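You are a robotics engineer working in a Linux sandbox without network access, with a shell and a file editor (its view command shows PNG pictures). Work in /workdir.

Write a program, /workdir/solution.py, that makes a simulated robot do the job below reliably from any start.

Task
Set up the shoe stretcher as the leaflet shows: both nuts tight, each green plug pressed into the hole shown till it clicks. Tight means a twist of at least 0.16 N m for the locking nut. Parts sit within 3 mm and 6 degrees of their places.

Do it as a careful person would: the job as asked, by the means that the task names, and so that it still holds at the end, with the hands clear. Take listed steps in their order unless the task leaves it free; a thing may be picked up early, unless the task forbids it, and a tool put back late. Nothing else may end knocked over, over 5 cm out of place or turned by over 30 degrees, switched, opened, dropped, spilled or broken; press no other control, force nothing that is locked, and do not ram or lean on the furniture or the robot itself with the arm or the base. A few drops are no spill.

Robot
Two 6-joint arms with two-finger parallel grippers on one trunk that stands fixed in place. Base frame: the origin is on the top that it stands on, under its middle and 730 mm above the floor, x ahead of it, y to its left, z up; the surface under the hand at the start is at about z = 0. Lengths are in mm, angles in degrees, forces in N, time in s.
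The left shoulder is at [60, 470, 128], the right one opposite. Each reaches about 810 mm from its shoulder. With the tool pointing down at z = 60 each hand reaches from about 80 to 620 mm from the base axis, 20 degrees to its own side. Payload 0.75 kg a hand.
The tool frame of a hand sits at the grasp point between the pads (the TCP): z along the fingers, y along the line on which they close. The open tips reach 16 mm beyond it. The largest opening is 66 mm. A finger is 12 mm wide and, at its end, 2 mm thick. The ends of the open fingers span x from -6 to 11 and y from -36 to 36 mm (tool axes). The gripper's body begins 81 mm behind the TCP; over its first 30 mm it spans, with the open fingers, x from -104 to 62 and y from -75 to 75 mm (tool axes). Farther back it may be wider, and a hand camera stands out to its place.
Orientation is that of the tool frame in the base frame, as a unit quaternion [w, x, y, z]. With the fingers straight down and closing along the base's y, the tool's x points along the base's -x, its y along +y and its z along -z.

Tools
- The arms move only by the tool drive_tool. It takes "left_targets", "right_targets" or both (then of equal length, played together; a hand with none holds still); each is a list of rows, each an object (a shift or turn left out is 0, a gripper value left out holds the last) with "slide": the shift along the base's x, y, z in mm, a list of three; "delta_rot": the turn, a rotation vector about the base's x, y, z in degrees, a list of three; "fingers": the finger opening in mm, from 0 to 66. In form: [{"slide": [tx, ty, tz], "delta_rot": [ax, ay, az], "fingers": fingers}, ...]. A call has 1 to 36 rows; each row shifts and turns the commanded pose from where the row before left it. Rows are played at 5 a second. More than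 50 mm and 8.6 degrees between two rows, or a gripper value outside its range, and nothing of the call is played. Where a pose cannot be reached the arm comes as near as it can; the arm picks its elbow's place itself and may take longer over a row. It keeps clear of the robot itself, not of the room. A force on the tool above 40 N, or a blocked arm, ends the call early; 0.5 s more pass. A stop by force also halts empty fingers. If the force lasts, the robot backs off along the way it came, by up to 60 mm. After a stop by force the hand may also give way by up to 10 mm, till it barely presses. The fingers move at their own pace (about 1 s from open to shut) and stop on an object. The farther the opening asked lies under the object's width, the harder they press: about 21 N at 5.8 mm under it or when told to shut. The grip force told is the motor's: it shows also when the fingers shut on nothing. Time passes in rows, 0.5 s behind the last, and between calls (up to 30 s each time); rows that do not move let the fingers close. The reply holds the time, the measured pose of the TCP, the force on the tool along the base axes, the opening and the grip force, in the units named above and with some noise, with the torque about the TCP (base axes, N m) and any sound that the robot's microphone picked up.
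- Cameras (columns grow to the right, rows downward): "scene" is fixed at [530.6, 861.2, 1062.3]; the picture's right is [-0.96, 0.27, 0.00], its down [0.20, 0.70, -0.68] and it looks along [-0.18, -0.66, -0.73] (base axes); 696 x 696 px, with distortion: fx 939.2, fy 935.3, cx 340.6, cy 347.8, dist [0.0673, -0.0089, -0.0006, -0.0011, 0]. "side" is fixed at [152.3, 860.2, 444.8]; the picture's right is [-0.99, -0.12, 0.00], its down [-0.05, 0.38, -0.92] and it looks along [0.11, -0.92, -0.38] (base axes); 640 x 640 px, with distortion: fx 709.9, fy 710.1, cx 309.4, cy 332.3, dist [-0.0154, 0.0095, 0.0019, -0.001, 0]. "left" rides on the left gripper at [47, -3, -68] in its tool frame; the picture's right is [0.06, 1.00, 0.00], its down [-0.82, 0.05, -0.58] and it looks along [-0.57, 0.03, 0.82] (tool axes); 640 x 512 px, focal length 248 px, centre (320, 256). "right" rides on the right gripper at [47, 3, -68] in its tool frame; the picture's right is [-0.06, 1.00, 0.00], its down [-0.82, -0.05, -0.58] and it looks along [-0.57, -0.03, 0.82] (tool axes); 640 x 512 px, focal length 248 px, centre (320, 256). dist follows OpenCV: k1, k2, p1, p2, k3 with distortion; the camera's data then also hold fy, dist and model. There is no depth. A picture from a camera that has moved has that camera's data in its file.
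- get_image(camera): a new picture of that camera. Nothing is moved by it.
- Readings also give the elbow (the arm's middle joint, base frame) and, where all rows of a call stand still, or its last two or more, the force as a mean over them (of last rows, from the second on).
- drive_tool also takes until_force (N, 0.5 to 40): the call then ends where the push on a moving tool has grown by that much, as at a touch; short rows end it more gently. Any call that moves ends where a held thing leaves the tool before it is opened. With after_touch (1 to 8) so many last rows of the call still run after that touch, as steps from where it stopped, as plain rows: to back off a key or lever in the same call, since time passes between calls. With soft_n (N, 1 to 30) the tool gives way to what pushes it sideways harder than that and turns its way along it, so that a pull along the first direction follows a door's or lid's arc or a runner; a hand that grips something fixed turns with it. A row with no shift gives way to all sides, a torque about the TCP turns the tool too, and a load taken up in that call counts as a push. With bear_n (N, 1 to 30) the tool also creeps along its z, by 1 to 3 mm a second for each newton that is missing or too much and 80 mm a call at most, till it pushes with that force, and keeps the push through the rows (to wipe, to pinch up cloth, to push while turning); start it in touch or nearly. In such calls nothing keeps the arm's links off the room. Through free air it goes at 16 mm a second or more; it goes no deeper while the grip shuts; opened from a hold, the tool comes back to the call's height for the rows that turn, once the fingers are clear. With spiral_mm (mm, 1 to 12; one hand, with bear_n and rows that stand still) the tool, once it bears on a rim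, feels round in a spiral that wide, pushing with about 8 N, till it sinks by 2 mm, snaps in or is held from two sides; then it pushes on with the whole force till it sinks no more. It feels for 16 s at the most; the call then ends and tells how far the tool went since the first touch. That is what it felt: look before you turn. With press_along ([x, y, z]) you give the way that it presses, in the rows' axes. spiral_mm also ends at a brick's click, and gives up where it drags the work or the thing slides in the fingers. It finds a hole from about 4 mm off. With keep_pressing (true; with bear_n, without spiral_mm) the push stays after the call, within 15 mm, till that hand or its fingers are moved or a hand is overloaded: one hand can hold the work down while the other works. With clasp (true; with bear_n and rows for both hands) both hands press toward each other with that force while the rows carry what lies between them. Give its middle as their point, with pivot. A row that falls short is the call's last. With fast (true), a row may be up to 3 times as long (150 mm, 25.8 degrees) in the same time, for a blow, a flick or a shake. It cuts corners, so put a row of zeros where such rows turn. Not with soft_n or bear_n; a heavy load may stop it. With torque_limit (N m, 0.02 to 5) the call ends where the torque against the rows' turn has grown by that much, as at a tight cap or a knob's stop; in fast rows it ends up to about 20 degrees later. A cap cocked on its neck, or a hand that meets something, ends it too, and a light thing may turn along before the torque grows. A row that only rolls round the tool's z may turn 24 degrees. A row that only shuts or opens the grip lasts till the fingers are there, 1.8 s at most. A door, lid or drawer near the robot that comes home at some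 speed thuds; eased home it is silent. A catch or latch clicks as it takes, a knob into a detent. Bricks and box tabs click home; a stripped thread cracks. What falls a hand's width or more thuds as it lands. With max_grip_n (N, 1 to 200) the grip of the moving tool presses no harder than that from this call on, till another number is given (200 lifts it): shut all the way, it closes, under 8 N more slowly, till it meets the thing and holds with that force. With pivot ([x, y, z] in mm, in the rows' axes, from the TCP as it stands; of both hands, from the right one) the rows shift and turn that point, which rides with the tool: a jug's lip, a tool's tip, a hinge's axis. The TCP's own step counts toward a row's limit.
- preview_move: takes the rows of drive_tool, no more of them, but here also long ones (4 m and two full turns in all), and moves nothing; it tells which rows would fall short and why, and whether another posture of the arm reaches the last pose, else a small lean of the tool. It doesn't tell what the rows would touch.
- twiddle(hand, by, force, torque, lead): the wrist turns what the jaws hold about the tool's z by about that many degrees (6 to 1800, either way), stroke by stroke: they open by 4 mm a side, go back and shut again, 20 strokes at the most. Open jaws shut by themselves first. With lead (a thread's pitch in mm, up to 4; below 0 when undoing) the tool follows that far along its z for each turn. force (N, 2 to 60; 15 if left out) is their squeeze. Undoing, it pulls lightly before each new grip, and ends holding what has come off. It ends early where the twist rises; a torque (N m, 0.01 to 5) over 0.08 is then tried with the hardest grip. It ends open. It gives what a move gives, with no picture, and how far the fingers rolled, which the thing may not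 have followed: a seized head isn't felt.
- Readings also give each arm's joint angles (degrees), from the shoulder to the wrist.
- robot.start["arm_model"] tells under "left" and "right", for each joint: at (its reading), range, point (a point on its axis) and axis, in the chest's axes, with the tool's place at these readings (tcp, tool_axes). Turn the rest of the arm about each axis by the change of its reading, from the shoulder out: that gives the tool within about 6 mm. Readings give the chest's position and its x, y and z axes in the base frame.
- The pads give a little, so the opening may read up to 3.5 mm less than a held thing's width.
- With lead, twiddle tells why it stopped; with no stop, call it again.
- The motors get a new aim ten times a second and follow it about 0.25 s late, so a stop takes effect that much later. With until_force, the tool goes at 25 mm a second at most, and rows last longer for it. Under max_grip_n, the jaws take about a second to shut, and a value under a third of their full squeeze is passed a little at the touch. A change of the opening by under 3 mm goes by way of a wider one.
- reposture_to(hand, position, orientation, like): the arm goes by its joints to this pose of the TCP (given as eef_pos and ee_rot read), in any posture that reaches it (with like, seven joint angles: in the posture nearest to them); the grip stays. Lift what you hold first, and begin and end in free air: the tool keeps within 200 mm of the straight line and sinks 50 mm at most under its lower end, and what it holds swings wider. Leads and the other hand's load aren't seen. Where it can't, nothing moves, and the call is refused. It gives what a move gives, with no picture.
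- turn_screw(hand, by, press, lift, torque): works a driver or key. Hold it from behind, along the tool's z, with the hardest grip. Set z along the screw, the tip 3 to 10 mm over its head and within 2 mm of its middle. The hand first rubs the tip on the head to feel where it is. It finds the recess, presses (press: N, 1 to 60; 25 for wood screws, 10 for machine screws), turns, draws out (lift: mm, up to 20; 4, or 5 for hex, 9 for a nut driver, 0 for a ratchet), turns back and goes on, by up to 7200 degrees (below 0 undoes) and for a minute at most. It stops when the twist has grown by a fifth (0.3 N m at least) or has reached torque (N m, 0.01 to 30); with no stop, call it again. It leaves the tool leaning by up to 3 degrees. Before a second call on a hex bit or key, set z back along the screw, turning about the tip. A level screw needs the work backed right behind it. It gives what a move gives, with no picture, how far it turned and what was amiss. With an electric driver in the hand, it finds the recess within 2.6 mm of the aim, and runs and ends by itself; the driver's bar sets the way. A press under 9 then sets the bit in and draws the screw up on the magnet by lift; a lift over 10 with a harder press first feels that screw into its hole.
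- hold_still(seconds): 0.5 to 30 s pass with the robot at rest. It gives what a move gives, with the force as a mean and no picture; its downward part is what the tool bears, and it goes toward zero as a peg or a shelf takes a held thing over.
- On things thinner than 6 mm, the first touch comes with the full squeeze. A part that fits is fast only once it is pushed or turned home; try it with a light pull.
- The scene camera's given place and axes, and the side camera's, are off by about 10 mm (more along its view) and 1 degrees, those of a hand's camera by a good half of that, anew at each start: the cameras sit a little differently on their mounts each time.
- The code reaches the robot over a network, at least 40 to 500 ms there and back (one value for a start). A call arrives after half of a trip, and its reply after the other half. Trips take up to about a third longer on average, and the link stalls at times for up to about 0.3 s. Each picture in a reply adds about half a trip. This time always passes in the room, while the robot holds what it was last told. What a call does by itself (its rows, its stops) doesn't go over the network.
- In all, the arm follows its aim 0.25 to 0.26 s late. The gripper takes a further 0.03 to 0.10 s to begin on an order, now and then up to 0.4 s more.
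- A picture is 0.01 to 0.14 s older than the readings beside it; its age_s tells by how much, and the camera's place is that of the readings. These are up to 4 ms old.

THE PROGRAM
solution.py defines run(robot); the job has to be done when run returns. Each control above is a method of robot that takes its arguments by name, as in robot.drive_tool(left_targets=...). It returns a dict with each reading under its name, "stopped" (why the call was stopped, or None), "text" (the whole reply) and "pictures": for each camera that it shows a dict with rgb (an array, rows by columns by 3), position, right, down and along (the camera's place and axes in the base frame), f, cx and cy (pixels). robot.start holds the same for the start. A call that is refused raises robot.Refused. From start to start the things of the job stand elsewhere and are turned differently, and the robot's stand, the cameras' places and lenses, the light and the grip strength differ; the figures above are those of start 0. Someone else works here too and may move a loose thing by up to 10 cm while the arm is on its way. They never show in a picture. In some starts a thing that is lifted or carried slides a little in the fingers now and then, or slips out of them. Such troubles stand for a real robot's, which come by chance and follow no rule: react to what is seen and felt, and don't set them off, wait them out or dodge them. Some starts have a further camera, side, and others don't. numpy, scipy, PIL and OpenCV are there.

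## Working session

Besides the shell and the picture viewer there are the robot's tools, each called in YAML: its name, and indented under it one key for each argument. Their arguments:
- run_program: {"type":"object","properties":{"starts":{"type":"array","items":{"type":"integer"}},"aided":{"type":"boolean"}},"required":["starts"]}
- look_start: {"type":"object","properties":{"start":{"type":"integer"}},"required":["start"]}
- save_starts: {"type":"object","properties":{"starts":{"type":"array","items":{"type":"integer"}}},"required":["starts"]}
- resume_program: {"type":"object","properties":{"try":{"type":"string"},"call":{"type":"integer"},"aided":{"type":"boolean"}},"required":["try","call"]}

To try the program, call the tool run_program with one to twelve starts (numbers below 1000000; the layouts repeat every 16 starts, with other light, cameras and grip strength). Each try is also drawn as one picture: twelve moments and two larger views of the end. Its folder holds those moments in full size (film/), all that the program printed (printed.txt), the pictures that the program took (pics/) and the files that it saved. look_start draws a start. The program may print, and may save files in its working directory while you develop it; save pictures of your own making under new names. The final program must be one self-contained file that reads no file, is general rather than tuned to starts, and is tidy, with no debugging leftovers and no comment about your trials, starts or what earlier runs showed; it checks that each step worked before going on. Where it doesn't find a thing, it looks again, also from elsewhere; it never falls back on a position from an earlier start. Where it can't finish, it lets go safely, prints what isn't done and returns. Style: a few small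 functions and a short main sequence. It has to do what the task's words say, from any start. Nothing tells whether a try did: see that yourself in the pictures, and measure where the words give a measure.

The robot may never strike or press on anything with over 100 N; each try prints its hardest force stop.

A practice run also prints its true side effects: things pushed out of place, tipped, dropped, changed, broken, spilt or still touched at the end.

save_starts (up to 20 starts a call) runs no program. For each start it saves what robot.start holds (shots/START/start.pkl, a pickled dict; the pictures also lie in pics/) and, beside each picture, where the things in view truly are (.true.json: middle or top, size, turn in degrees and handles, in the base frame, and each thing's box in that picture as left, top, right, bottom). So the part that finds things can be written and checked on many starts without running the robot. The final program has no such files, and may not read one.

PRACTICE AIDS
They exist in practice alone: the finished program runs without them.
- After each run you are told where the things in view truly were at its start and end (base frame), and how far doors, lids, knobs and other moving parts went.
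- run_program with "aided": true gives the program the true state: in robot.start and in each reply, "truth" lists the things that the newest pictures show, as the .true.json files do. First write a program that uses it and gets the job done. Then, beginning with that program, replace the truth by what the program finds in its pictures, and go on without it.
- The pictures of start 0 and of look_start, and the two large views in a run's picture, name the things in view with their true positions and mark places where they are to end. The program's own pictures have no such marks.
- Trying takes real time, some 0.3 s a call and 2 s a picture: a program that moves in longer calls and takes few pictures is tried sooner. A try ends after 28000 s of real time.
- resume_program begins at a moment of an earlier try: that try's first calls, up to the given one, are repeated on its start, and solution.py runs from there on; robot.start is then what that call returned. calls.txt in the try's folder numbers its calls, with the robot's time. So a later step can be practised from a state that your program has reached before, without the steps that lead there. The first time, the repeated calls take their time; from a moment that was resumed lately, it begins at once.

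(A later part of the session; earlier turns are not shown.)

run_program:
  starts: [122,123,124,125,126,127,128,129,130,131,132,133]
  aided: true

```text
start 122: the program ran to its end; ended at 1562 s after 966 calls; force stops 0; side effects: none; picture: runs/036_start122/film.png
truly, at the start (base frame, mm): long pale toe block middle [380.0, 133.0, 38.0], turned -90.0 degrees; short pale toe block middle [390.0, 212.0, 38.0], turned -90.0 degrees; pale heel block middle [412.0, 300.0, 32.0], turned -90.0 degrees; long dark toe block middle [244.0, -235.0, 38.0], turned 83.0 degrees; short dark toe block middle [390.0, -322.0, 38.0], turned -90.0 degrees; dark heel block middle [412.0, -410.0, 32.0], turned -90.0 degrees; bunion plug middle [153.0, 189.0, 11.0], turned -23.0 degrees; bunion plug middle [163.0, -39.0, 11.0], turned 92.0 degrees; locking nut middle [310.0, 300.0, 20.0], turned -90.0 degrees; bunion plug middle [169.0, -75.0, 11.0], turned -158.0 degrees; bunion plug middle [279.0, -418.0, 23.0], turned -115.0 degrees; locking nut middle [489.0, -269.0, 20.0], turned 56.0 degrees; shoe stretcher bed middle [350.0, -55.0, 53.0], turned -90.0 degrees; cream work board middle [350.0, -55.0, 12.0], turned -90.0 degrees; shoe stretcher leaflet middle [630.0, -55.0, 133.0], turned -90.0 degrees
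truly, at the end (base frame, mm): long pale toe block middle [291.0, -10.0, 66.0], turned -90.0 degrees; short pale toe block middle [301.0, 45.0, 66.0], turned -90.0 degrees; pale heel block middle [447.0, 17.0, 60.0], turned -90.0 degrees; long dark toe block middle [291.0, -98.0, 66.0], turned -90.0 degrees; short dark toe block middle [301.0, -154.0, 66.0], turned -90.0 degrees; dark heel block middle [448.0, -126.0, 60.0], turned -90.0 degrees; bunion plug middle [276.0, 42.0, 73.0], turned 20.0 degrees; bunion plug middle [318.0, -8.0, 84.0], turned 46.0 degrees; locking nut middle [446.0, 17.0, 88.0], turned 35.0 degrees; bunion plug middle [276.0, -101.0, 76.0], turned 113.0 degrees; bunion plug middle [318.0, -151.0, 82.0], turned -114.0 degrees; locking nut middle [446.0, -127.0, 88.0], turned -50.0 degrees
The shoe stretcher is set up.

start 123: the program ran to its end; ended at 1358 s after 1074 calls; force stops 0; side effects: none; picture: runs/036_start123/film.png
truly, at the start (base frame, mm): long pale toe block middle [380.0, 133.0, 38.0], turned -90.0 degrees; short pale toe block middle [154.0, -75.0, 26.0], turned -16.0 degrees; pale heel block middle [412.0, 300.0, 32.0], turned -90.0 degrees; long dark toe block middle [380.0, -243.0, 38.0], turned -90.0 degrees; short dark toe block middle [390.0, -322.0, 38.0], turned -90.0 degrees; dark heel block middle [412.0, -410.0, 32.0], turned -90.0 degrees; bunion plug middle [148.0, 116.0, 11.0], turned -89.0 degrees; bunion plug middle [258.0, 149.0, 23.0], turned 119.0 degrees; locking nut middle [155.0, 47.0, 8.0], turned -3.0 degrees; bunion plug middle [243.0, -423.0, 23.0], turned 20.0 degrees; bunion plug middle [129.0, -289.0, 9.0], turned -128.0 degrees; locking nut middle [333.0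, -376.0, 20.0], turned 92.0 degrees; shoe stretcher bed middle [350.0, -55.0, 53.0], turned -90.0 degrees; cream work board middle [350.0, -55.0, 12.0], turned -90.0 degrees; shoe stretcher leaflet middle [638.0, -47.0, 133.0], turned -91.0 degrees
truly, at the end (base frame, mm): long pale toe block middle [289.0, -10.0, 66.0], turned -90.0 degrees; short pale toe block middle [298.0, 46.0, 66.0], turned -90.0 degrees; pale heel block middle [446.0, 19.0, 60.0], turned -90.0 degrees; long dark toe block middle [289.0, -98.0, 66.0], turned -90.0 degrees; short dark toe block middle [299.0, -154.0, 66.0], turned -90.0 degrees; dark heel block middle [446.0, -126.0, 60.0], turned -90.0 degrees; bunion plug middle [316.0, -7.0, 84.0], turned -138.0 degrees; bunion plug middle [274.0, 43.0, 73.0], turned 165.0 degrees; locking nut middle [444.0, 18.0, 88.0], turned -142.0 degrees; bunion plug middle [316.0, -151.0, 82.0], turned 36.0 degrees; bunion plug middle [274.0, -101.0, 76.0], turned -90.0 degrees; locking nut middle [444.0, -126.0, 88.0], turned 95.0 degrees
The shoe stretcher is set up.

start 124: the program ran to its end; ended at 1490 s after 1062 calls; force stops 0; side effects: none; picture: runs/036_start124/film.png
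truly, at the start (base frame, mm): long pale toe block middle [380.0, 133.0, 38.0], turned -90.0 degrees; short pale toe block middle [390.0, 212.0, 38.0], turned -90.0 degrees; pale heel block middle [412.0, 300.0, 32.0], turned -90.0 degrees; long dark toe block middle [380.0, -243.0, 38.0], turned -90.0 degrees; short dark toe block middle [501.0, -346.0, 38.0], turned 9.0 degrees; dark heel block middle [412.0, -410.0, 32.0], turned -90.0 degrees; bunion plug middle [245.0, 113.0, 23.0], turned 14.0 degrees; bunion plug middle [164.0, 176.0, 11.0], turned 95.0 degrees; locking nut middle [177.0, 129.0, 14.0], turned 87.0 degrees; bunion plug middle [427.0, -494.0, 11.0], turned -121.0 degrees; bunion plug middle [245.0, -392.0, 23.0], turned 56.0 degrees; locking nut middle [341.0, -443.0, 20.0], turned -118.0 degrees; shoe stretcher bed middle [350.0, -55.0, 53.0], turned -90.0 degrees; cream work board middle [350.0, -55.0, 12.0], turned -90.0 degrees; shoe stretcher leaflet middle [625.0, -49.0, 133.0], turned -90.0 degrees
truly, at the end (base frame, mm): long pale toe block middle [289.0, -10.0, 66.0], turned -90.0 degrees; short pale toe block middle [299.0, 45.0, 66.0], turned -90.0 degrees; pale heel block middle [447.0, 17.0, 60.0], turned -90.0 degrees; long dark toe block middle [290.0, -99.0, 66.0], turned -90.0 degrees; short dark toe block middle [299.0, -154.0, 66.0], turned -90.0 degrees; dark heel block middle [446.0, -126.0, 60.0], turned -90.0 degrees; bunion plug middle [316.0, -7.0, 84.0], turned 74.0 degrees; bunion plug middle [274.0, 42.0, 73.0], turned 128.0 degrees; locking nut middle [444.0, 18.0, 88.0], turned 94.0 degrees; bunion plug middle [316.0, -151.0, 82.0], turned -179.0 degrees; bunion plug middle [275.0, -101.0, 76.0], turned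 -35.0 degrees; locking nut middle [444.0, -126.0, 88.0], turned 162.0 degrees
The shoe stretcher is set up.

start 125: the program ran to its end; ended at 1421 s after 972 calls; force stops 1, the hardest at 56 N; side effects: none; picture: runs/036_start125/film.png
truly, at the start (base frame, mm): long pale toe block middle [380.0, 83.0, 38.0], turned -90.0 degrees; short pale toe block middle [390.0, 162.0, 38.0], turned -90.0 degrees; pale heel block middle [412.0, 250.0, 32.0], turned -90.0 degrees; long dark toe block middle [413.0, -290.0, 38.0], turned -96.0 degrees; short dark toe block middle [390.0, -372.0, 38.0], turned -90.0 degrees; dark heel block middle [412.0, -460.0, 32.0], turned -90.0 degrees; bunion plug middle [206.0, 57.0, 23.0], turned 13.0 degrees; bunion plug middle [157.0, 145.0, 11.0], turned -14.0 degrees; locking nut middle [310.0, 250.0, 20.0], turned -90.0 degrees; bunion plug middle [287.0, -538.0, 11.0], turned -40.0 degrees; bunion plug middle [157.0, -183.0, 11.0], turned 23.0 degrees; locking nut middle [207.0, -475.0, 20.0], turned 149.0 degrees; shoe stretcher bed middle [350.0, -105.0, 53.0], turned -90.0 degrees; cream work board middle [350.0, -105.0, 12.0], turned -90.0 degrees
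truly, at the end (base frame, mm): long pale toe block middle [290.0, -60.0, 66.0], turned -90.0 degrees; short pale toe block middle [300.0, -5.0, 66.0], turned -90.0 degrees; pale heel block middle [447.0, -32.0, 60.0], turned -90.0 degrees; long dark toe block middle [289.0, -149.0, 66.0], turned -90.0 degrees; short dark toe block middle [300.0, -204.0, 66.0], turned -90.0 degrees; dark heel block middle [446.0, -177.0, 60.0], turned -90.0 degrees; bunion plug middle [317.0, -58.0, 84.0], turned -31.0 degrees; bunion plug middle [275.0, -8.0, 73.0], turned 43.0 degrees; locking nut middle [445.0, -33.0, 88.0], turned 34.0 degrees; bunion plug middle [317.0, -201.0, 82.0], turned -115.0 degrees; bunion plug middle [274.0, -152.0, 76.0], turned -69.0 degrees; locking nut middle [445.0, -177.0, 88.0], turned 96.0 degrees; shoe stretcher bed middle [350.0, -105.0, 53.0], turned -90.0 degrees; cream work board middle [350.0, -105.0, 12.0], turned -90.0 degrees
The shoe stretcher is set up.

start 126: the program ran to its end; ended at 1268 s after 962 calls; force stops 0; side effects: none; picture: runs/036_start126/film.png
truly, at the start (base frame, mm): long pale toe block middle [136.0, -4.0, 26.0], turned -144.0 degrees; short pale toe block middle [390.0, 212.0, 38.0], turned -90.0 degrees; pale heel block middle [412.0, 300.0, 32.0], turned -90.0 degrees; long dark toe block middle [380.0, -243.0, 38.0], turned -90.0 degrees; short dark toe block middle [390.0, -322.0, 38.0], turned -90.0 degrees; dark heel block middle [412.0, -410.0, 32.0], turned -90.0 degrees; bunion plug middle [496.0, 225.0, 23.0], turned 149.0 degrees; bunion plug middle [152.0, -106.0, 11.0], turned -122.0 degrees; locking nut middle [154.0, 107.0, 8.0], turned 132.0 degrees; bunion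 plug middle [278.0, -418.0, 23.0], turned 1.0 degrees; bunion plug middle [230.0, -412.0, 23.0], turned 35.0 degrees; locking nut middle [260.0, -253.0, 20.0], turned 114.0 degrees; shoe stretcher bed middle [350.0, -55.0, 53.0], turned -90.0 degrees; cream work board middle [350.0, -55.0, 12.0], turned -90.0 degrees; shoe stretcher leaflet middle [633.0, -85.0, 133.0], turned -90.0 degrees
truly, at the end (base frame, mm): long pale toe block middle [291.0, -10.0, 66.0], turned -90.0 degrees; short pale toe block middle [301.0, 44.0, 66.0], turned -90.0 degrees; pale heel block middle [447.0, 17.0, 60.0], turned -90.0 degrees; long dark toe block middle [291.0, -99.0, 66.0], turned -90.0 degrees; short dark toe block middle [301.0, -154.0, 66.0], turned -90.0 degrees; dark heel block middle [447.0, -127.0, 60.0], turned -89.0 degrees; bunion plug middle [276.0, 42.0, 73.0], turned 150.0 degrees; bunion plug middle [318.0, -7.0, 84.0], turned -179.0 degrees; locking nut middle [445.0, 17.0, 88.0], turned -25.0 degrees; bunion plug middle [276.0, -101.0, 76.0], turned -26.0 degrees; bunion plug middle [317.0, -152.0, 82.0], turned -40.0 degrees; locking nut middle [445.0, -127.0, 88.0], turned 42.0 degrees
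The shoe stretcher is set up.

start 127: the program ran to its end; ended at 1626 s after 1024 calls; force stops 0; side effects: none; picture: runs/036_start127/film.png
truly, at the start (base frame, mm): long pale toe block middle [380.0, 183.0, 38.0], turned -90.0 degrees; short pale toe block middle [390.0, 262.0, 38.0], turned -90.0 degrees; pale heel block middle [412.0, 350.0, 32.0], turned -90.0 degrees; long dark toe block middle [380.0, -193.0, 38.0], turned -90.0 degrees; short dark toe block middle [175.0, -336.0, 33.0], turned -157.0 degrees; dark heel block middle [412.0, -360.0, 32.0], turned -90.0 degrees; bunion plug middle [181.0, 225.0, 11.0], turned 21.0 degrees; bunion plug middle [451.0, 456.0, 11.0], turned -121.0 degrees; locking nut middle [245.0, 165.0, 20.0], turned -103.0 degrees; bunion plug middle [184.0, -27.0, 11.0], turned 100.0 degrees; bunion plug middle [272.0, -234.0, 23.0], turned 0.0 degrees; locking nut middle [454.0, -446.0, 8.0], turned 66.0 degrees; shoe stretcher bed middle [350.0, -5.0, 53.0], turned -90.0 degrees; cream work board middle [350.0, -5.0, 12.0], turned -90.0 degrees; shoe stretcher leaflet middle [633.0, -13.0, 133.0], turned -91.0 degrees
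truly, at the end (base frame, mm): long pale toe block middle [290.0, 39.0, 66.0], turned -90.0 degrees; short pale toe block middle [300.0, 95.0, 66.0], turned -90.0 degrees; pale heel block middle [447.0, 68.0, 60.0], turned -90.0 degrees; long dark toe block middle [290.0, -48.0, 66.0], turned -90.0 degrees; short dark toe block middle [300.0, -104.0, 66.0], turned -90.0 degrees; dark heel block middle [446.0, -77.0, 60.0], turned -90.0 degrees; bunion plug middle [275.0, 92.0, 73.0], turned -9.0 degrees; bunion plug middle [317.0, 42.0, 84.0], turned 17.0 degrees; locking nut middle [445.0, 68.0, 88.0], turned -138.0 degrees; bunion plug middle [275.0, -51.0, 76.0], turned 86.0 degrees; bunion plug middle [317.0, -101.0, 82.0], turned 15.0 degrees; locking nut middle [445.0, -76.0, 88.0], turned 36.0 degrees
The shoe stretcher is set up.

start 128: the program ran to its end; ended at 1470 s after 1049 calls; force stops 0; side effects: none; picture: runs/036_start128/film.png
truly, at the start (base frame, mm): long pale toe block middle [380.0, 133.0, 38.0], turned -90.0 degrees; short pale toe block middle [390.0, 212.0, 38.0], turned -90.0 degrees; pale heel block middle [412.0, 300.0, 32.0], turned -90.0 degrees; long dark toe block middle [139.0, -234.0, 33.0], turned -82.0 degrees; short dark toe block middle [390.0, -322.0, 38.0], turned -90.0 degrees; dark heel block middle [412.0, -410.0, 32.0], turned -90.0 degrees; bunion plug middle [482.0, 210.0, 23.0], turned 95.0 degrees; bunion plug middle [165.0, 186.0, 11.0], turned 116.0 degrees; locking nut middle [180.0, 142.0, 8.0], turned -101.0 degrees; bunion plug middle [491.0, -334.0, 23.0], turned 74.0 degrees; bunion plug middle [415.0, -243.0, 23.0], turned 70.0 degrees; locking nut middle [516.0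, -414.0, 14.0], turned 66.0 degrees; shoe stretcher bed middle [350.0, -55.0, 53.0], turned -90.0 degrees; cream work board middle [350.0, -55.0, 12.0], turned -90.0 degrees; shoe stretcher leaflet middle [628.0, -26.0, 133.0], turned -92.0 degrees
truly, at the end (base frame, mm): long pale toe block middle [290.0, -10.0, 66.0], turned -90.0 degrees; short pale toe block middle [300.0, 45.0, 66.0], turned -90.0 degrees; pale heel block middle [447.0, 17.0, 60.0], turned -93.0 degrees; long dark toe block middle [290.0, -98.0, 66.0], turned -90.0 degrees; short dark toe block middle [300.0, -154.0, 66.0], turned -90.0 degrees; dark heel block middle [446.0, -127.0, 60.0], turned -90.0 degrees; bunion plug middle [275.0, 42.0, 73.0], turned 95.0 degrees; bunion plug middle [317.0, -7.0, 84.0], turned 176.0 degrees; locking nut middle [445.0, 17.0, 88.0], turned 160.0 degrees; bunion plug middle [317.0, -151.0, 82.0], turned 73.0 degrees; bunion plug middle [275.0, -101.0, 76.0], turned 72.0 degrees; locking nut middle [445.0, -127.0, 88.0], turned 156.0 degrees
The shoe stretcher is set up.

start 129: the program ran to its end; ended at 2047 s after 1311 calls; force stops 0; side effects: none; picture: runs/036_start129/film.png
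truly, at the start (base frame, mm): long pale toe block middle [380.0, 133.0, 38.0], turned -90.0 degrees; short pale toe block middle [390.0, 212.0, 38.0], turned -90.0 degrees; pale heel block middle [412.0, 300.0, 32.0], turned -90.0 degrees; long dark toe block middle [380.0, -243.0, 38.0], turned -90.0 degrees; short dark toe block middle [406.0, -321.0, 38.0], turned 88.0 degrees; dark heel block middle [412.0, -410.0, 32.0], turned -90.0 degrees; bunion plug middle [496.0, 262.0, 23.0], turned -49.0 degrees; bunion plug middle [524.0, 147.0, 12.0], turned -30.0 degrees; locking nut middle [259.0, 131.0, 20.0], turned 84.0 degrees; bunion plug middle [272.0, -235.0, 23.0], turned -123.0 degrees; bunion plug middle [130.0, -284.0, 10.0], turned -90.0 degrees; locking nut middle [279.0, -445.0, 20.0], turned -78.0 degrees; shoe stretcher bed middle [350.0, -55.0, 53.0], turned -90.0 degrees; cream work board middle [350.0, -55.0, 12.0], turned -90.0 degrees; shoe stretcher leaflet middle [630.0, -55.0, 133.0], turned -90.0 degrees
truly, at the end (base frame, mm): long pale toe block middle [291.0, -10.0, 66.0], turned -90.0 degrees; short pale toe block middle [301.0, 44.0, 66.0], turned -90.0 degrees; pale heel block middle [448.0, 17.0, 60.0], turned -90.0 degrees; long dark toe block middle [290.0, -99.0, 66.0], turned -90.0 degrees; short dark toe block middle [301.0, -154.0, 66.0], turned -90.0 degrees; dark heel block middle [448.0, -127.0, 60.0], turned -90.0 degrees; bunion plug middle [276.0, 42.0, 73.0], turned -34.0 degrees; bunion plug middle [318.0, -8.0, 84.0], turned -108.0 degrees; locking nut middle [445.0, 17.0, 88.0], turned -82.0 degrees; bunion plug middle [275.0, -101.0, 76.0], turned 177.0 degrees; bunion plug middle [318.0, -151.0, 82.0],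 turned 30.0 degrees; locking nut middle [445.0, -127.0, 88.0], turned 158.0 degrees
The shoe stretcher is set up.

start 130: the program ran to its end; ended at 1262 s after 956 calls; force stops 0; side effects: none; picture: runs/036_start130/film.png
truly, at the start (base frame, mm): long pale toe block middle [380.0, 183.0, 38.0], turned -90.0 degrees; short pale toe block middle [390.0, 262.0, 38.0], turned -90.0 degrees; pale heel block middle [412.0, 350.0, 32.0], turned -90.0 degrees; long dark toe block middle [380.0, -193.0, 38.0], turned -90.0 degrees; short dark toe block middle [390.0, -272.0, 38.0], turned -90.0 degrees; dark heel block middle [412.0, -360.0, 32.0], turned -90.0 degrees; bunion plug middle [148.0, 259.0, 11.0], turned 152.0 degrees; bunion plug middle [154.0, 77.0, 11.0], turned 34.0 degrees; locking nut middle [208.0, 224.0, 20.0], turned 4.0 degrees; bunion plug middle [238.0, -347.0, 23.0], turned 122.0 degrees; bunion plug middle [293.0, -350.0, 23.0], turned 70.0 degrees; locking nut middle [142.0, -192.0, 8.0], turned -130.0 degrees; shoe stretcher bed middle [350.0, -5.0, 53.0], turned -90.0 degrees; cream work board middle [350.0, -5.0, 12.0], turned -90.0 degrees; shoe stretcher leaflet middle [620.0, 90.0, 133.0], turned -90.0 degrees
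truly, at the end (base frame, mm): long pale toe block middle [290.0, 39.0, 66.0], turned -90.0 degrees; short pale toe block middle [299.0, 95.0, 66.0], turned -90.0 degrees; pale heel block middle [447.0, 66.0, 60.0], turned -90.0 degrees; long dark toe block middle [290.0, -49.0, 66.0], turned -90.0 degrees; short dark toe block middle [300.0, -104.0, 66.0], turned -90.0 degrees; dark heel block middle [447.0, -77.0, 60.0], turned -90.0 degrees; bunion plug middle [274.0, 92.0, 73.0], turned -179.0 degrees; bunion plug middle [317.0, 42.0, 84.0], turned 124.0 degrees; locking nut middle [445.0, 67.0, 88.0], turned 42.0 degrees; bunion plug middle [275.0, -51.0, 76.0], turned 62.0 degrees; bunion plug middle [317.0, -102.0, 82.0], turned 55.0 degrees; locking nut middle [444.0, -77.0, 88.0], turned 21.0 degrees
The shoe stretcher is set up.

start 131: the program ran to its end; ended at 1727 s after 989 calls; force stops 0; side effects: none; picture: runs/036_start131/film.png
truly, at the start (base frame, mm): long pale toe block middle [381.0, 134.0, 38.0], turned -90.0 degrees; short pale toe block middle [153.0, 129.0, 33.0], turned -88.0 degrees; pale heel block middle [412.0, 301.0, 32.0], turned -90.0 degrees; long dark toe block middle [424.0, -247.0, 38.0], turned -114.0 degrees; short dark toe block middle [160.0, -310.0, 26.0], turned 176.0 degrees; dark heel block middle [414.0, -406.0, 32.0], turned -90.0 degrees; bunion plug middle [257.0, 155.0, 23.0], turned -118.0 degrees; bunion plug middle [503.0, 290.0, 23.0], turned 88.0 degrees; locking nut middle [310.0, 301.0, 20.0], turned -90.0 degrees; bunion plug middle [460.0, -542.0, 10.0], turned 11.0 degrees; bunion plug middle [376.0, -316.0, 23.0], turned -167.0 degrees; locking nut middle [297.0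, -382.0, 20.0], turned -147.0 degrees; shoe stretcher bed middle [351.0, -54.0, 53.0], turned -90.0 degrees; cream work board middle [351.0, -54.0, 12.0], turned -90.0 degrees; shoe stretcher leaflet middle [619.0, -44.0, 133.0], turned -90.0 degrees
truly, at the end (base frame, mm): long pale toe block middle [291.0, -9.0, 66.0], turned -90.0 degrees; short pale toe block middle [300.0, 46.0, 66.0], turned -90.0 degrees; pale heel block middle [448.0, 19.0, 60.0], turned -90.0 degrees; long dark toe block middle [291.0, -98.0, 66.0], turned -90.0 degrees; short dark toe block middle [301.0, -153.0, 66.0], turned -90.0 degrees; dark heel block middle [448.0, -125.0, 60.0], turned -89.0 degrees; bunion plug middle [318.0, -6.0, 84.0], turned -72.0 degrees; bunion plug middle [275.0, 43.0, 73.0], turned 73.0 degrees; locking nut middle [445.0, 19.0, 88.0], turned 34.0 degrees; bunion plug middle [318.0, -150.0, 82.0], turned -108.0 degrees; bunion plug middle [276.0, -100.0, 76.0], turned -121.0 degrees; locking nut middle [446.0, -125.0, 88.0], turned -142.0 degrees
The shoe stretcher is set up.

start 132: the program ran to its end; ended at 1273 s after 910 calls; force stops 0; side effects: none; picture: runs/036_start132/film.png
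truly, at the start (base frame, mm): long pale toe block middle [380.0, 83.0, 38.0], turned -90.0 degrees; short pale toe block middle [390.0, 162.0, 38.0], turned -90.0 degrees; pale heel block middle [412.0, 250.0, 32.0], turned -90.0 degrees; long dark toe block middle [445.0, -282.0, 38.0], turned -86.0 degrees; short dark toe block middle [141.0, -245.0, 26.0], turned -154.0 degrees; dark heel block middle [412.0, -460.0, 32.0], turned -90.0 degrees; bunion plug middle [204.0, 145.0, 23.0], turned -4.0 degrees; bunion plug middle [144.0, 15.0, 11.0], turned -150.0 degrees; locking nut middle [248.0, 88.0, 20.0], turned 142.0 degrees; bunion plug middle [329.0, -383.0, 23.0], turned -169.0 degrees; bunion plug middle [280.0, -318.0, 23.0], turned 3.0 degrees; locking nut middle [271.0, -452.0, 20.0], turned 28.0 degrees; shoe stretcher bed middle [350.0, -105.0, 53.0], turned -90.0 degrees; cream work board middle [350.0, -105.0, 12.0], turned -90.0 degrees; shoe stretcher leaflet middle [636.0, -75.0, 133.0], turned -90.0 degrees
truly, at the end (base frame, mm): long pale toe block middle [290.0, -60.0, 66.0], turned -90.0 degrees; short pale toe block middle [300.0, -6.0, 66.0], turned -89.0 degrees; pale heel block middle [446.0, -33.0, 60.0], turned -90.0 degrees; long dark toe block middle [290.0, -149.0, 66.0], turned -90.0 degrees; short dark toe block middle [300.0, -205.0, 66.0], turned -90.0 degrees; dark heel block middle [447.0, -176.0, 60.0], turned -90.0 degrees; bunion plug middle [275.0, -9.0, 73.0], turned -19.0 degrees; bunion plug middle [317.0, -58.0, 84.0], turned 87.0 degrees; locking nut middle [445.0, -33.0, 88.0], turned 96.0 degrees; bunion plug middle [317.0, -202.0, 82.0], turned -155.0 degrees; bunion plug middle [275.0, -152.0, 76.0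], turned 48.0 degrees; locking nut middle [445.0, -177.0, 88.0], turned 34.0 degrees; shoe stretcher bed middle [350.0, -105.0, 53.0], turned -90.0 degrees
The shoe stretcher is set up.

start 133: the program ran to its end; ended at 1659 s after 1149 calls; force stops 0; side effects: none; picture: runs/036_start133/film.png
truly, at the start (base frame, mm): long pale toe block middle [380.0, 133.0, 38.0], turned -90.0 degrees; short pale toe block middle [390.0, 212.0, 38.0], turned -90.0 degrees; pale heel block middle [412.0, 300.0, 32.0], turned -90.0 degrees; long dark toe block middle [380.0, -243.0, 38.0], turned -90.0 degrees; short dark toe block middle [390.0, -322.0, 38.0], turned -90.0 degrees; dark heel block middle [412.0, -410.0, 32.0], turned -90.0 degrees; bunion plug middle [156.0, 190.0, 11.0], turned -156.0 degrees; bunion plug middle [474.0, 348.0, 27.0], turned 129.0 degrees; locking nut middle [226.0, 136.0, 20.0], turned -28.0 degrees; bunion plug middle [429.0, -527.0, 11.0], turned -52.0 degrees; bunion plug middle [152.0, -214.0, 11.0], turned 166.0 degrees; locking nut middle [184.0, -335.0, 12.0], turned -142.0 degrees; shoe stretcher bed middle [350.0, -55.0, 53.0], turned -90.0 degrees; cream work board middle [350.0, -55.0, 12.0], turned -90.0 degrees; shoe stretcher leaflet middle [634.0, -46.0, 133.0], turned -92.0 degrees
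truly, at the end (base frame, mm): long pale toe block middle [290.0, -10.0, 66.0], turned -90.0 degrees; short pale toe block middle [300.0, 45.0, 66.0], turned -90.0 degrees; pale heel block middle [448.0, 17.0, 60.0], turned -88.0 degrees; long dark toe block middle [290.0, -98.0, 66.0], turned -91.0 degrees; short dark toe block middle [301.0, -154.0, 66.0], turned -90.0 degrees; dark heel block middle [447.0, -127.0, 60.0], turned -90.0 degrees; bunion plug middle [275.0, 42.0, 73.0], turned -111.0 degrees; bunion plug middle [317.0, -7.0, 84.0], turned 124.0 degrees; locking nut middle [445.0, 18.0, 88.0], turned 160.0 degrees; bunion plug middle [318.0, -151.0, 82.0], turned 168.0 degrees; bunion plug middle [275.0, -101.0, 76.0], turned 120.0 degrees; locking nut middle [445.0, -126.0, 88.0], turned 96.0 degrees
The shoe stretcher is set up.
```

```bash
cd /workdir; for d in runs/036_*; do echo == $d $(grep -c peck $d/log.txt) $(tail -1 $d/log.txt); grep -E "TROUBLE|BED ALONE|REFUSED|heard: [^s]|stopped|risen\?|survey [12]" $d/log.txt | cut -c1-130; done; grep -n -B14 -A12 "56 N\|56\.[0-9] N" runs/036_start125/log.txt | cut -c1-220
```

```text
== runs/036_start122 12 END t1562 cpu 39 []
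  TROUBLE the dark heel block is not where it was
== runs/036_start123 12 END t1358 cpu 40 []
  TROUBLE out of reach
== runs/036_start124 14 END t1490 cpu 48 []
== runs/036_start125 12 END t1420 cpu 43 []
   [208 drive_tool t313] stopped in row 11 (right hand): the force on the tool passed its limit at 56 N (the readings are from aft
  TROUBLE stopped in row 11 (right hand): the force on the tool passed its limit at 56 N (the readings are from after the stop); t
== runs/036_start126 14 END t1268 cpu 45 []
== runs/036_start127 14 END t1626 cpu 46 []
== runs/036_start128 14 END t1470 cpu 49 []
  TROUBLE the short dark toe block is not where it was
== runs/036_start129 19 END t2046 cpu 112 []
  survey 1 [('dark heel block', 62.0, -356.0, 31.0, 1, 0.91), ('short dark toe block', 55.0, -267.0, 37.0, 0, 0.98), ('long dark t
  TROUBLE the locking nut is not where it was
  TROUBLE the grip missed the locking nut
  TROUBLE the locking nut is not where it was
  survey 1 [('locking nut', 95.0, -72.0, 100.0, 1, 0.69), ('locking nut', 49.0, 43.0, 55.0, 92, 0.79)]
   [684 drive_tool t1139] stopped in row 2 (right hand): the held thing left the tool; the commanded pose is now the measured one
  TROUBLE stopped in row 2 (right hand): the held thing left the tool; the commanded pose is now the measured one
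  TROUBLE the plug cannot be gripped
== runs/036_start130 12 END t1262 cpu 39 []
== runs/036_start131 13 END t1727 cpu 44 []
   [467 drive_tool t886] stopped in row 1 (left hand): the held thing left the tool; the commanded pose is now the measured one
  TROUBLE stopped in row 1 (left hand): the held thing left the tool; the commanded pose is now the measured one
== runs/036_start132 12 END t1273 cpu 39 []
== runs/036_start133 17 END t1659 cpu 63 []
  TROUBLE the plug is not where it was
75-      lower [-0.3  0.8 12.8  0.   0.4 -0. ] F 0.5
76-      lower [ 0.4  0.8  8.9 -0.1  0.7 -0. ] F 1.1
77-      lower [ 1.   0.9  7.6 -0.1  0.7 -0. ] F 2.2
78-      lower [-0.4 -0.2  4.8 -0.7  1.2  0.1] F 0.1
79-      lower [-0.5 -0.3  3.4 -0.7  1.3  0. ] F 1.1
80-      lower [-0.6  0.1  1.3 -1.   1.5 -0.5] F 6.0
81-      lowered 1.3 open 27.2 grip 33.4 F [-5.8 -4.2  6. ]
82-    peck (0, 0) gap 1.3 open 27.2 grip 33.4 F [-5.8 -4.2  6. ]
83-    #33 locking nut sup 0.64 at [ 95.6 -71.6  88.1] t1 d [0.4 0.4 1.1] | true [-0.4 -0.4 -0.1] t0 y153
84-  tighten right lean 0 [  36.   29.   71.    1.   83. -160.]
85-      look#35 right sup 0.86 n 304 [-0.2 -0.5 -0.6 -0.   0.2 -0. ] moving 0.36
86-      steady [-0.3  0.4 -0.7] [ 0.1   0.55  0.27 -0.18 -0.17 -0.1 ]
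87-      steady [ 1.2  1.2 -0.1] [0. 0. 0. 0. 0. 0.]
88-    stroke 0
89:   [208 drive_tool t313] stopped in row 11 (right hand): the force on the tool passed its limit at 56 N (the readings are from after the stop); the commanded pose is now the measured one
90:  TROUBLE stopped in row 11 (right hand): the force on the tool passed its limit at 56 N (the readings are from after the stop); the commanded pose is now the measured one
91-      look#38 right sup 0.89 n 388 [-0.2 -0.1 -0.4 -0.  -0.  -0. ] moving 0.38
92-      sunk 0.78 0.75 [-4.   2.  -4.3]
93-    #38 locking nut sup 0.78 at [ 99.4 -73.9  92. ] t0 d [ 4.  -2.3  3.9] | true [-4.4  1.9 -5. ] t0 y81
94-CHECK call 218 cpu 17
95-      sunk 0.75 0.77 [-4.7  2.3 -5.2]
96-    #41 locking nut sup 0.77 at [ 95.3 -71.8  87.7] t0 d [-4.1  2.1 -4.3] | true [-0.3 -0.2 -0.7] t0 y81
97-  tighten right lean 0 [  36.   29.   71.    1.   83. -160.]
98-      steady [0.2 0.6 3.2] [ 0.1   0.55  0.27 -0.18 -0.17  0.1 ]
99-      steady [-0.3  0.5 -0.2] [0. 0. 0. 0. 0. 0.]
100-    stroke 150
101-      spun [ 93.4 -71.6 109.5] twist 0.04 open 27.4 grip 9.4 F [2.8 2.9 0.7]
102-      look#44 right sup 0.85 n 282 [ 0.1  0.1  0.  -0.   0.   0. ] moving 0.34
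```

```bash
cd /workdir && grep -h -A1 -E "stroke (0|3[01][0-9]|6[23][0-9])$" runs/03[56]*/log.txt | grep spun | awk '{print}' | sed 's/ *spun//' | awk '{printf "%s |", $0; if (NR%3==0) print ""}' | sed 's/twist//g; s/open [0-9.]* grip [0-9.]*//g' | cut -c1-200; echo; sed -n '/tighten/,/survey 1/p' runs/036_start129/log.txt | grep -v "lower \[" | grep -v final | cut -c1-170 | sed -n 20,90p
```

```text
 [ 96.5 -70.4 111.4]  0.05  F [ 0.5  1.4 -4.4] | [ 95.2 -72.6 108.6]  0.04  F [ 2.3  2.7 -0.6] | [ 95.3 -73.3 108.5]  0.05  F [-0.4  0.1  0. ] |
 [ 94.9  70.6 108.8]  0.04  F [ 9.7 10.7  2.8] | [ 94.8  69.5 106.1]  0.04  F [ 5.8  7.2 -0.1] | [ 94.7  69.2 102.7]  0.05  F [0.9 0.9 0. ] |
 [ 94.  -72.3 110.7]  0.04  F [7.5 6.6 3.7] | [ 94.1 -72.3 109.6]  0.03  F [1.5 1.6 0.1] | [ 94.  -72.3 109.3]  0.04  F [-3.2 -2.2 -0.4] |
 [ 95.1  72.5 108.7]  0.05  F [ 7.2 -7.7  0.9] | [ 95.1  72.9 107.2]  0.08  F [-0.7  0.1 -0.7] | [ 94.3  73.2 106.6]  0.05  F [ 6.5 -6.5  0.2] |
 [ 97.1 -70.6 109.7]  0.05  F [-1.6 -2.  -5.1] | [ 96.  -72.5 108.8]  0.06  F [ 5.4  3.9 -0.6] | [ 96.1 -71.7 108.6]  0.08  F [-0.9 -0.6 -1.2] |
 [ 94.8  72.8 111.8]  0.04  F [ 8.8 -9.1  5.8] | [ 93.8  73.1 110.6]  0.09  F [ 7.4 -8.6  3.7] | [ 93.6  73.1 106. ]  0.06  F [  8.9 -10.2   5. ] |
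 [ 95.5 -73.4 109.5]  0.05  F [-2.1 -2.1 -0.4] | [ 95.3 -73.7 108.4]  0.06  F [-2.3 -1.4 -0.4] | [ 95.6 -73.9 108.8]  0.06  F [1.  0.7 0.1] |
 [ 94.5  74.6 110.2]  0.01  F [ 3.9 -3.8  0.2] | [ 95.2  74.7 108.2]  0.06  F [ 1.  -0.3  0.9] | [ 95.3  74.7 112. ]  0.09  F [ 8.3 -8.4  2.9] |
 [ 95.8 -68.4 108.7]  0.04  F [4.4 4.1 0.2] | [ 95.2 -70.3 107.8]  0.06  F [4.5 5.  0.7] | [ 95.  -70.8 107.1]  0.06  F [-1.9 -0.9  0.2] |
 [ 93.3  72.6 110. ]  0.09  F [ 4.6 -6.8  3.4] | [ 92.9  72.7 107.4]  0.05  F [ 2.2 -3.8 -0.5] | [ 93.4  72.5 107.1]  0.03  F [-8.1 10.4 -3.3] |
 [ 94.4 -72.  111.9]  0.02  F [-8.4 -6.3  0.4] | [ 94.6 -71.8 109.4]  0.01  F [-2.9 -3.3  1. ] | [ 94.7 -71.3 109.1]  0.05  F [ 0.2  0.2 -0.7] |
 [ 95.   71.3 108.7]  0.04  F [ 4.2 -5.8 -6.6] | [ 94.4  71.5 109.2]  0.05  F [ 3.3 -3.8  0.1] | [ 94.   71.5 110.2]  0.04  F [ 0.7 -1.2 -0.4] |
 [ 94.9 -72.5 112. ]  0.05  F [1.9 0.6 1.4] | [ 94.2 -73.3 108.5]  0.05  F [ 1.5  1.5 -0.5] | [ 94.6 -73.7 109.1]  0.03  F [ 0.1  0.7 -0.3] |
 [ 93.8  74.7 106.5]  0.06  F [-10.6  11.8  -6.3] | [ 94.3  74.3 105.5]  0.06  F [ 0.7 -0.6 -0.1] | [ 94.7  74.4 108.6]  0.05  F [ 11.8 -12.2   4.4] |
 [ 94.8 -70.4 108.3]  0.07  F [-4.7 -4.5 -4.9] | [ 93.8 -72.5 106.1]  0.00  F [-3.  -2.4  0. ] | [ 93.8 -72.9 105. ]  0.04  F [ 0.4 -0.1 -3.3] |
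 [ 93.8  73.8 112. ]  0.00  F [-6.4  7.5 -3.3] | [ 94.4  73.4 111.5]  0.04  F [ 7.5 -9.4  5.6] | [ 94.6  73.1 106.7]  0.04  F [ 3.4 -5.2  1. ] |
 [ 95.2 -72.3 109.3]  0.05  F [ 0.2 -0.7  0.3] | [ 95.6 -71.  108.7]  0.02  F [-0.5  0.   0.6] | [ 95.4 -70.9 107.4]  0.08  F [-0.2 -1.8  0.6] |
 [ 93.7  73.  110.4]  0.06  F [-1.7  2.  -5.7] | [ 92.8  73.4 110.7]  0.04  F [ 4.8 -7.7  0.2] | [ 92.7  73.3 103.6]  0.02  F [ 6.2 -8.1  0.6] |
 [ 92.   71.1 108. ]  0.11  F [6.9 7.7 0.5] | [ 91.8  71.6 113.6]  0.11  F [ 8.5 10.   2.6] | [ 91.8  70.7 110.8]  0.06  F [7.  9.4 1.2] |
 [ 96.4 -71.9 109. ]  0.04  F [1.9 0.4 0.5] | [ 96.6 -71.4 110.1]  0.07  F [ 0.9  0.4 -0.2] | [ 96.5 -71.5 108.8]  0.06  F [ 3.4  2.5 -0.2] |
 [ 92.5  74.  109.1]  0.07  F [-5.7  6.1  0.6] | [ 92.9  73.9 107.7]  0.05  F [ 7.  -8.2 -0.2] | [ 92.7  74.1 109. ]  0.05  F [ 5.7 -7.7  2.8] |
 [ 94.5 -71.2 110.9]  0.06  F [1.9 1.6 0.5] | [ 95.  -70.5 114.1]  0.03  F [5.2 5.4 2.8] | [ 94.7 -70.9 111. ]  0.07  F [0.4 0.3 1.4] |
 [ 95.2  71.6 112.8]  0.06  F [-1.   1.6 -2.9] | [ 93.1  71.9 112.6]  0.03  F [ 6.3 -5.4  8. ] | [ 94.   71.9 105.8]  0.06  F [-1.   1.5 -0.4] |
 [ 95.6 -71.4 108.4]  0.06  F [ 6.3  6.2 -0.5] | [ 94.7 -73.2 107.6]  0.04  F [1.  1.1 0.6] | [ 95.3 -71.7 106.5]  0.05  F [-2.6 -1.1 -0.4] |
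 [ 93.1  72.8 111.4]  0.04  F [ 10.5 -12.    6.3] | [ 92.6  73.2 107.9]  0.06  F [-4.   3.9 -0.5] | [ 93.   73.2 107. ]  0.08  F [-0.8  0.9 -0.8] |
 [ 95.6 -73.4 110.2]  0.02  F [1.  0.5 0.5] | [ 95.9 -73.2 109.9]  0.01  F [-3.2 -2.6 -0.7] | [ 96.  -72.9 108.7]  0.00  F [-1.8 -1.   0.6] |
 [ 89.7  69.7 114.2]  0.06  F [  8.6 -12.8   5.1] | [ 95.   73.6 111.1]  0.07  F [ 3.5 -4.7  1.7] | [ 94.4  73.7 110.3]  0.07  F [  8.7 -12.3   6.2] |
 [ 94.6  74.  107.5]  0.03  F [-1.9  3.5  0.4] | [ 94.5 -71.2 110.1]  0.07  F [ -9.3  -9.9 -10.7] | [ 94.7 -70.9 109.5]  0.06  F [-4.7 -6.5 -1.7] |
 [ 94.7 -71.  108.3]  0.04  F [-0.8 -2.1  0. ] | [ 94.1  71.8 107.5]  0.06  F [-4.8  4.9 -2.2] | [ 94.8  71.7 108.8]  0.06  F [ 6.6 -9.   0.3] |
 [ 93.8  72.  110.6]  0.05  F [-6.   6.9  1. ] | [ 93.9 -70.8 109.4]  0.03  F [4.  4.1 0.1] | [ 94.1 -71.  109. ]  0.08  F [1.6 2.1 1. ] |
 [ 94.2 -70.5 108.9]  0.05  F [-1.9 -0.8  0.4] | [ 93.8  72.6 111.8]  0.06  F [ 7.2 -9.4  4.1] | [ 93.2  73.1 110.1]  0.03  F [ 4.4 -7.3 -1.1] |
 [ 94.8  72.7 108.7]  0.09  F [-8.2  8.8 -0.6] | [ 93.9 -71.6 111. ]  0.06  F [0.8 0.  0. ] | [ 93.8 -70.8 111.3]  0.07  F [2.2 2.5 1.2] |
 [ 95.  -68.9 109.7]  0.08  F [10.8  8.7  3.8] | [ 93.   71.6 107.9]  0.03  F [4.  4.6 0.8] | [ 92.8  71.9 107. ]  0.06  F [2.6 1.6 0.3] |
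 [ 92.8  71.8 108.3]  0.04  F [ -8.7 -10.4  -5.1] | [ 95.1 -71.6 108.6]  0.05  F [-2.1 -3.3  0. ] | [ 95.7 -71.2 109.8]  0.04  F [-8.9 -8.  -0.1] |
 [ 96.1 -70.4 109.8]  0.05  F [-0.6  0.7 -0.1] | [ 92.2  72.7 107.1]  0.05  F [ 6.1 -6.3  0.1] | [ 92.6  73.8 113.8]  0.06  F [ 6.1 -7.5  5.3] |
 [ 92.7  73.9 112.5]  0.02  F [ 11.5 -11.7   4.6] |

      steady [-0.8  1.9  2.3] [0. 0. 0. 0. 0. 0.]
      steady [-0.1 -0.9 -1. ] [0. 0. 0. 0. 0. 0.]
    stroke 1256
      spun [ 95.1 -74.5 105.5] twist 0.05 open 29.2 grip 8.9 F [-0.3 -0.3  0.7]
      look#51 right sup 0.87 n 345 [ 0.2 -0.1  0.  -0.1  0.  -0. ] moving 0.50
      steady [-0.9  0.5  1. ] [0. 0. 0. 0. 0. 0.]
    stroke 1570
      spun [ 95.5 -73.9 106.4] twist 0.04 open 29.2 grip 9.1 F [2.4 2.2 0. ]
      look#52 right sup 0.86 n 351 [-0.1  0.2 -0.  -0.  -0.   0. ] moving 0.64
      steady [-0.7  1.1  2.1] [0. 0. 0. 0. 0. 0.]
    stroke 1885
      spun [ 95.4 -71.9 106.4] twist 0.08 open 29.3 grip 9.4 F [1.8 1.8 0.2]
      look#53 right sup 0.85 n 352 [ 0.1  0.1 -0.1 -0.  -0.   0. ] moving 0.84
      steady [-0.8  1.3  3.3] [0. 0. 0. 0. 0. 0.]
      steady [ 0.9 -1.6  2.2] [0. 0. 0. 0. 0. 0.]
      steady [ 0.9 -1.1  1.9] [0. 0. 0. 0. 0. 0.]
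    stroke 2119
    turned 2191
      look#54 right sup 0.85 n 392 [ 0.   0.1  0.5  0.1  0.  -0. ] moving 1.01
    #54 locking nut sup 0.74 at [ 95.1 -72.   82. ] t0 d [ 0.1 -0.3 -7.5] | true [-0.1 -0.  -2. ] t0 y157
GOAL locking nut t513
CHECK call 301 cpu 44
      look#56 left sup 0.71 n 370 [ 0.4 -0.3  0.2 -0.1  0.1  0.1] moving 0.35
      look#57 left sup 0.65 n 290 [ 0.6  1.9  0.9  0.1 -0.2  0. ] moving 0.34
      sunk 0.69 0.46 [-0.3  0.3  0.3]
    #57 locking nut sup 0.69 at [-91.1 185.9  11.1] t0 d [ 0.3 -0.2 -0.3] | true [40.1 63.1  0.9] t0 y86
  move t538 locking nut left [ 2.7  0.8  1.8 15.   0. ] [-91. 186.  21.] -> [95. 72. 87.] tilt 0
    #58 locking nut sup 0.00 at [-90.1 185.9  11.1] t0 d [1. 0. 0.] | true [39.1 63.1  0.9] t0 y86
  TROUBLE the locking nut is not where it was
CHECK call 319 cpu 46
      look#60 left sup 0.81 n 312 [ 0.2 -0.3 -0.6  0.1  0.1 -0.1] moving 0.55
  survey 0 [('locking nut', 95.0, -72.0, 100.0, 1, 0.69), ('locking nut', -51.0, 250.0, 21.0, 3, 0.8)]
CHECK call 323 cpu 47
      look#61 left sup 0.85 n 471 [ 0.   1.9 -1.1  0.   0.2  0.1] moving 0.35
      sunk 0.80 0.70 [ 0.5 -0.6  0.6]
    #63 locking nut sup 0.80 at [-52.  250.6  10.9] t0 d [-0.8  0.8  0.1] | true [ 1.  -1.6  1.1] t0 y86
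  move t579 locking nut left [ 2.8  1.   1.8 15.   0. ] [-52. 251.  21.] -> [95. 72. 87.] tilt 0
    #64 locking nut sup 0.77 at [-51.8 249.5  10.3] t0 d [ 0.3 -1.2 -0.6] | true [ 0.8 -0.4  1.7] t0 y86
    #65 locking nut sup 0.67 at [-51.5 249.3  10.2] t1 d [ 0.2 -0.2 -0.1] | true [ 0.6 -0.2  1.8] t0 y86
    at [-0.3  0.3 -0.6  0.1  0.2 -0.4]
    shut [-0.1  0.2 -0.8  0.1  0.2 -0.4] open 27.9 grip 25.2 F [ 1.7 -1.6  8.4]
      look#66 left sup 0.88 n 341 [ 0.3  1.5  1.8 -0.2  0.  -0.1] moving 0.57
    #66 held sup 0.54 d [-0.2 -0.1  0.1  0.1  0.1  0. ] off [-0.6  2.7 30.4  0.1 -0.1 -0. ] | true [ 0.6  0.3 -0.4] t1 y-150
      look#67 left sup 0.85 n 318 [-0.4  0.   0.1  0.1 -0.1 -0.1] moving 0.68
    #67 held sup 0.57 d [-0.1 -0.1  0.1 -0.1 -0.1 -0.1] off [-0.8 -0.8 13.7  0.1  0.3  0.1] | true [-0.2 -0.2 -0.7] t1 y-149
      lowered 1.1 open 27.8 grip 25.2 F [-6.8 10.9 -3. ]
    peck (0, 0) gap 1.1 open 27.8 grip 25.2 F [-6.8 10.9 -3. ]
      look#68 left sup 0.90 n 315 [ 0.2 -0.   0.1  0.   0.   0. ] moving 0.75
    #68 locking nut sup 0.67 at [94.8 72.  87.9] t1 d [-0.1 -0.1  0.9] | true [0.1 0.  0.1] t0 y-148
  tighten left lean 8 [ 50.  50.  34.  -1.  89. 160.]
      look#70 left sup 0.76 n 277 [ 0.1 -0.3 -0.5  0.1  0.1  0.1] moving 0.54
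      steady [-0.3  0.4 -3.9] [-0.1  -0.55  0.27  0.18 -0.17 -0.1 ]
      steady [ 0.5  0.4 -4.7] [0. 0. 0. 0. 0. 0.]
      steady [ 0.7  0.1 -0.6] [0. 0. 0. 0. 0. 0.]
    stroke 0
      spun [ 89.7  69.7 114.2] twist 0.06 open 27.5 grip 8.3 F [  8.6 -12.8   5.1]
      look#71 left sup 0.74 n 197 [ 0.   0.5 -0.  -0.1  0.  -0.1] moving 0.47
      steady [-0.7 -1.   8. ] [0. 0. 0. 0. 0. 0.]
      steady [-0.5  0.6 -0.9] [0. 0. 0. 0. 0. 0.]
    stroke 314
  TROUBLE the grip missed the locking nut
      look#74 left sup 0.80 n 338 [ 0.2  0.4  0.4  0.1 -0.  -0. ] moving 0.85
      sunk 0.46 0.28 [-5.9 -0.3 -0.6]
    #74 locking nut sup 0.46 at [ 89.7  73.7 101.2] t52 d [-4.6 -6.2  9.4] | true [-38.1 -24.5 -52.2] t90 y-104
  TROUBLE the locking nut is not where it was
CHECK call 387 cpu 53
  survey 0 [('locking nut', 95.0, -72.0, 100.0, 1, 0.69)]
  survey 1 [('locking nut', 95.0, -72.0, 100.0, 1, 0.69), ('locking nut', 49.0, 43.0, 55.0, 92, 0.79)]
  tighten left lean 8 [ 50.  50.  34.  -1.  89. 160.]
      look#102 left sup 0.76 n 274 [ 0.5 -0.2 -0.8  0.1  0.1  0.2] moving 1.04
      steady [ 0.9  1.  -2.6] [-0.1  -0.55  0.27 -0.18 -0.17 -0.1 ]
```

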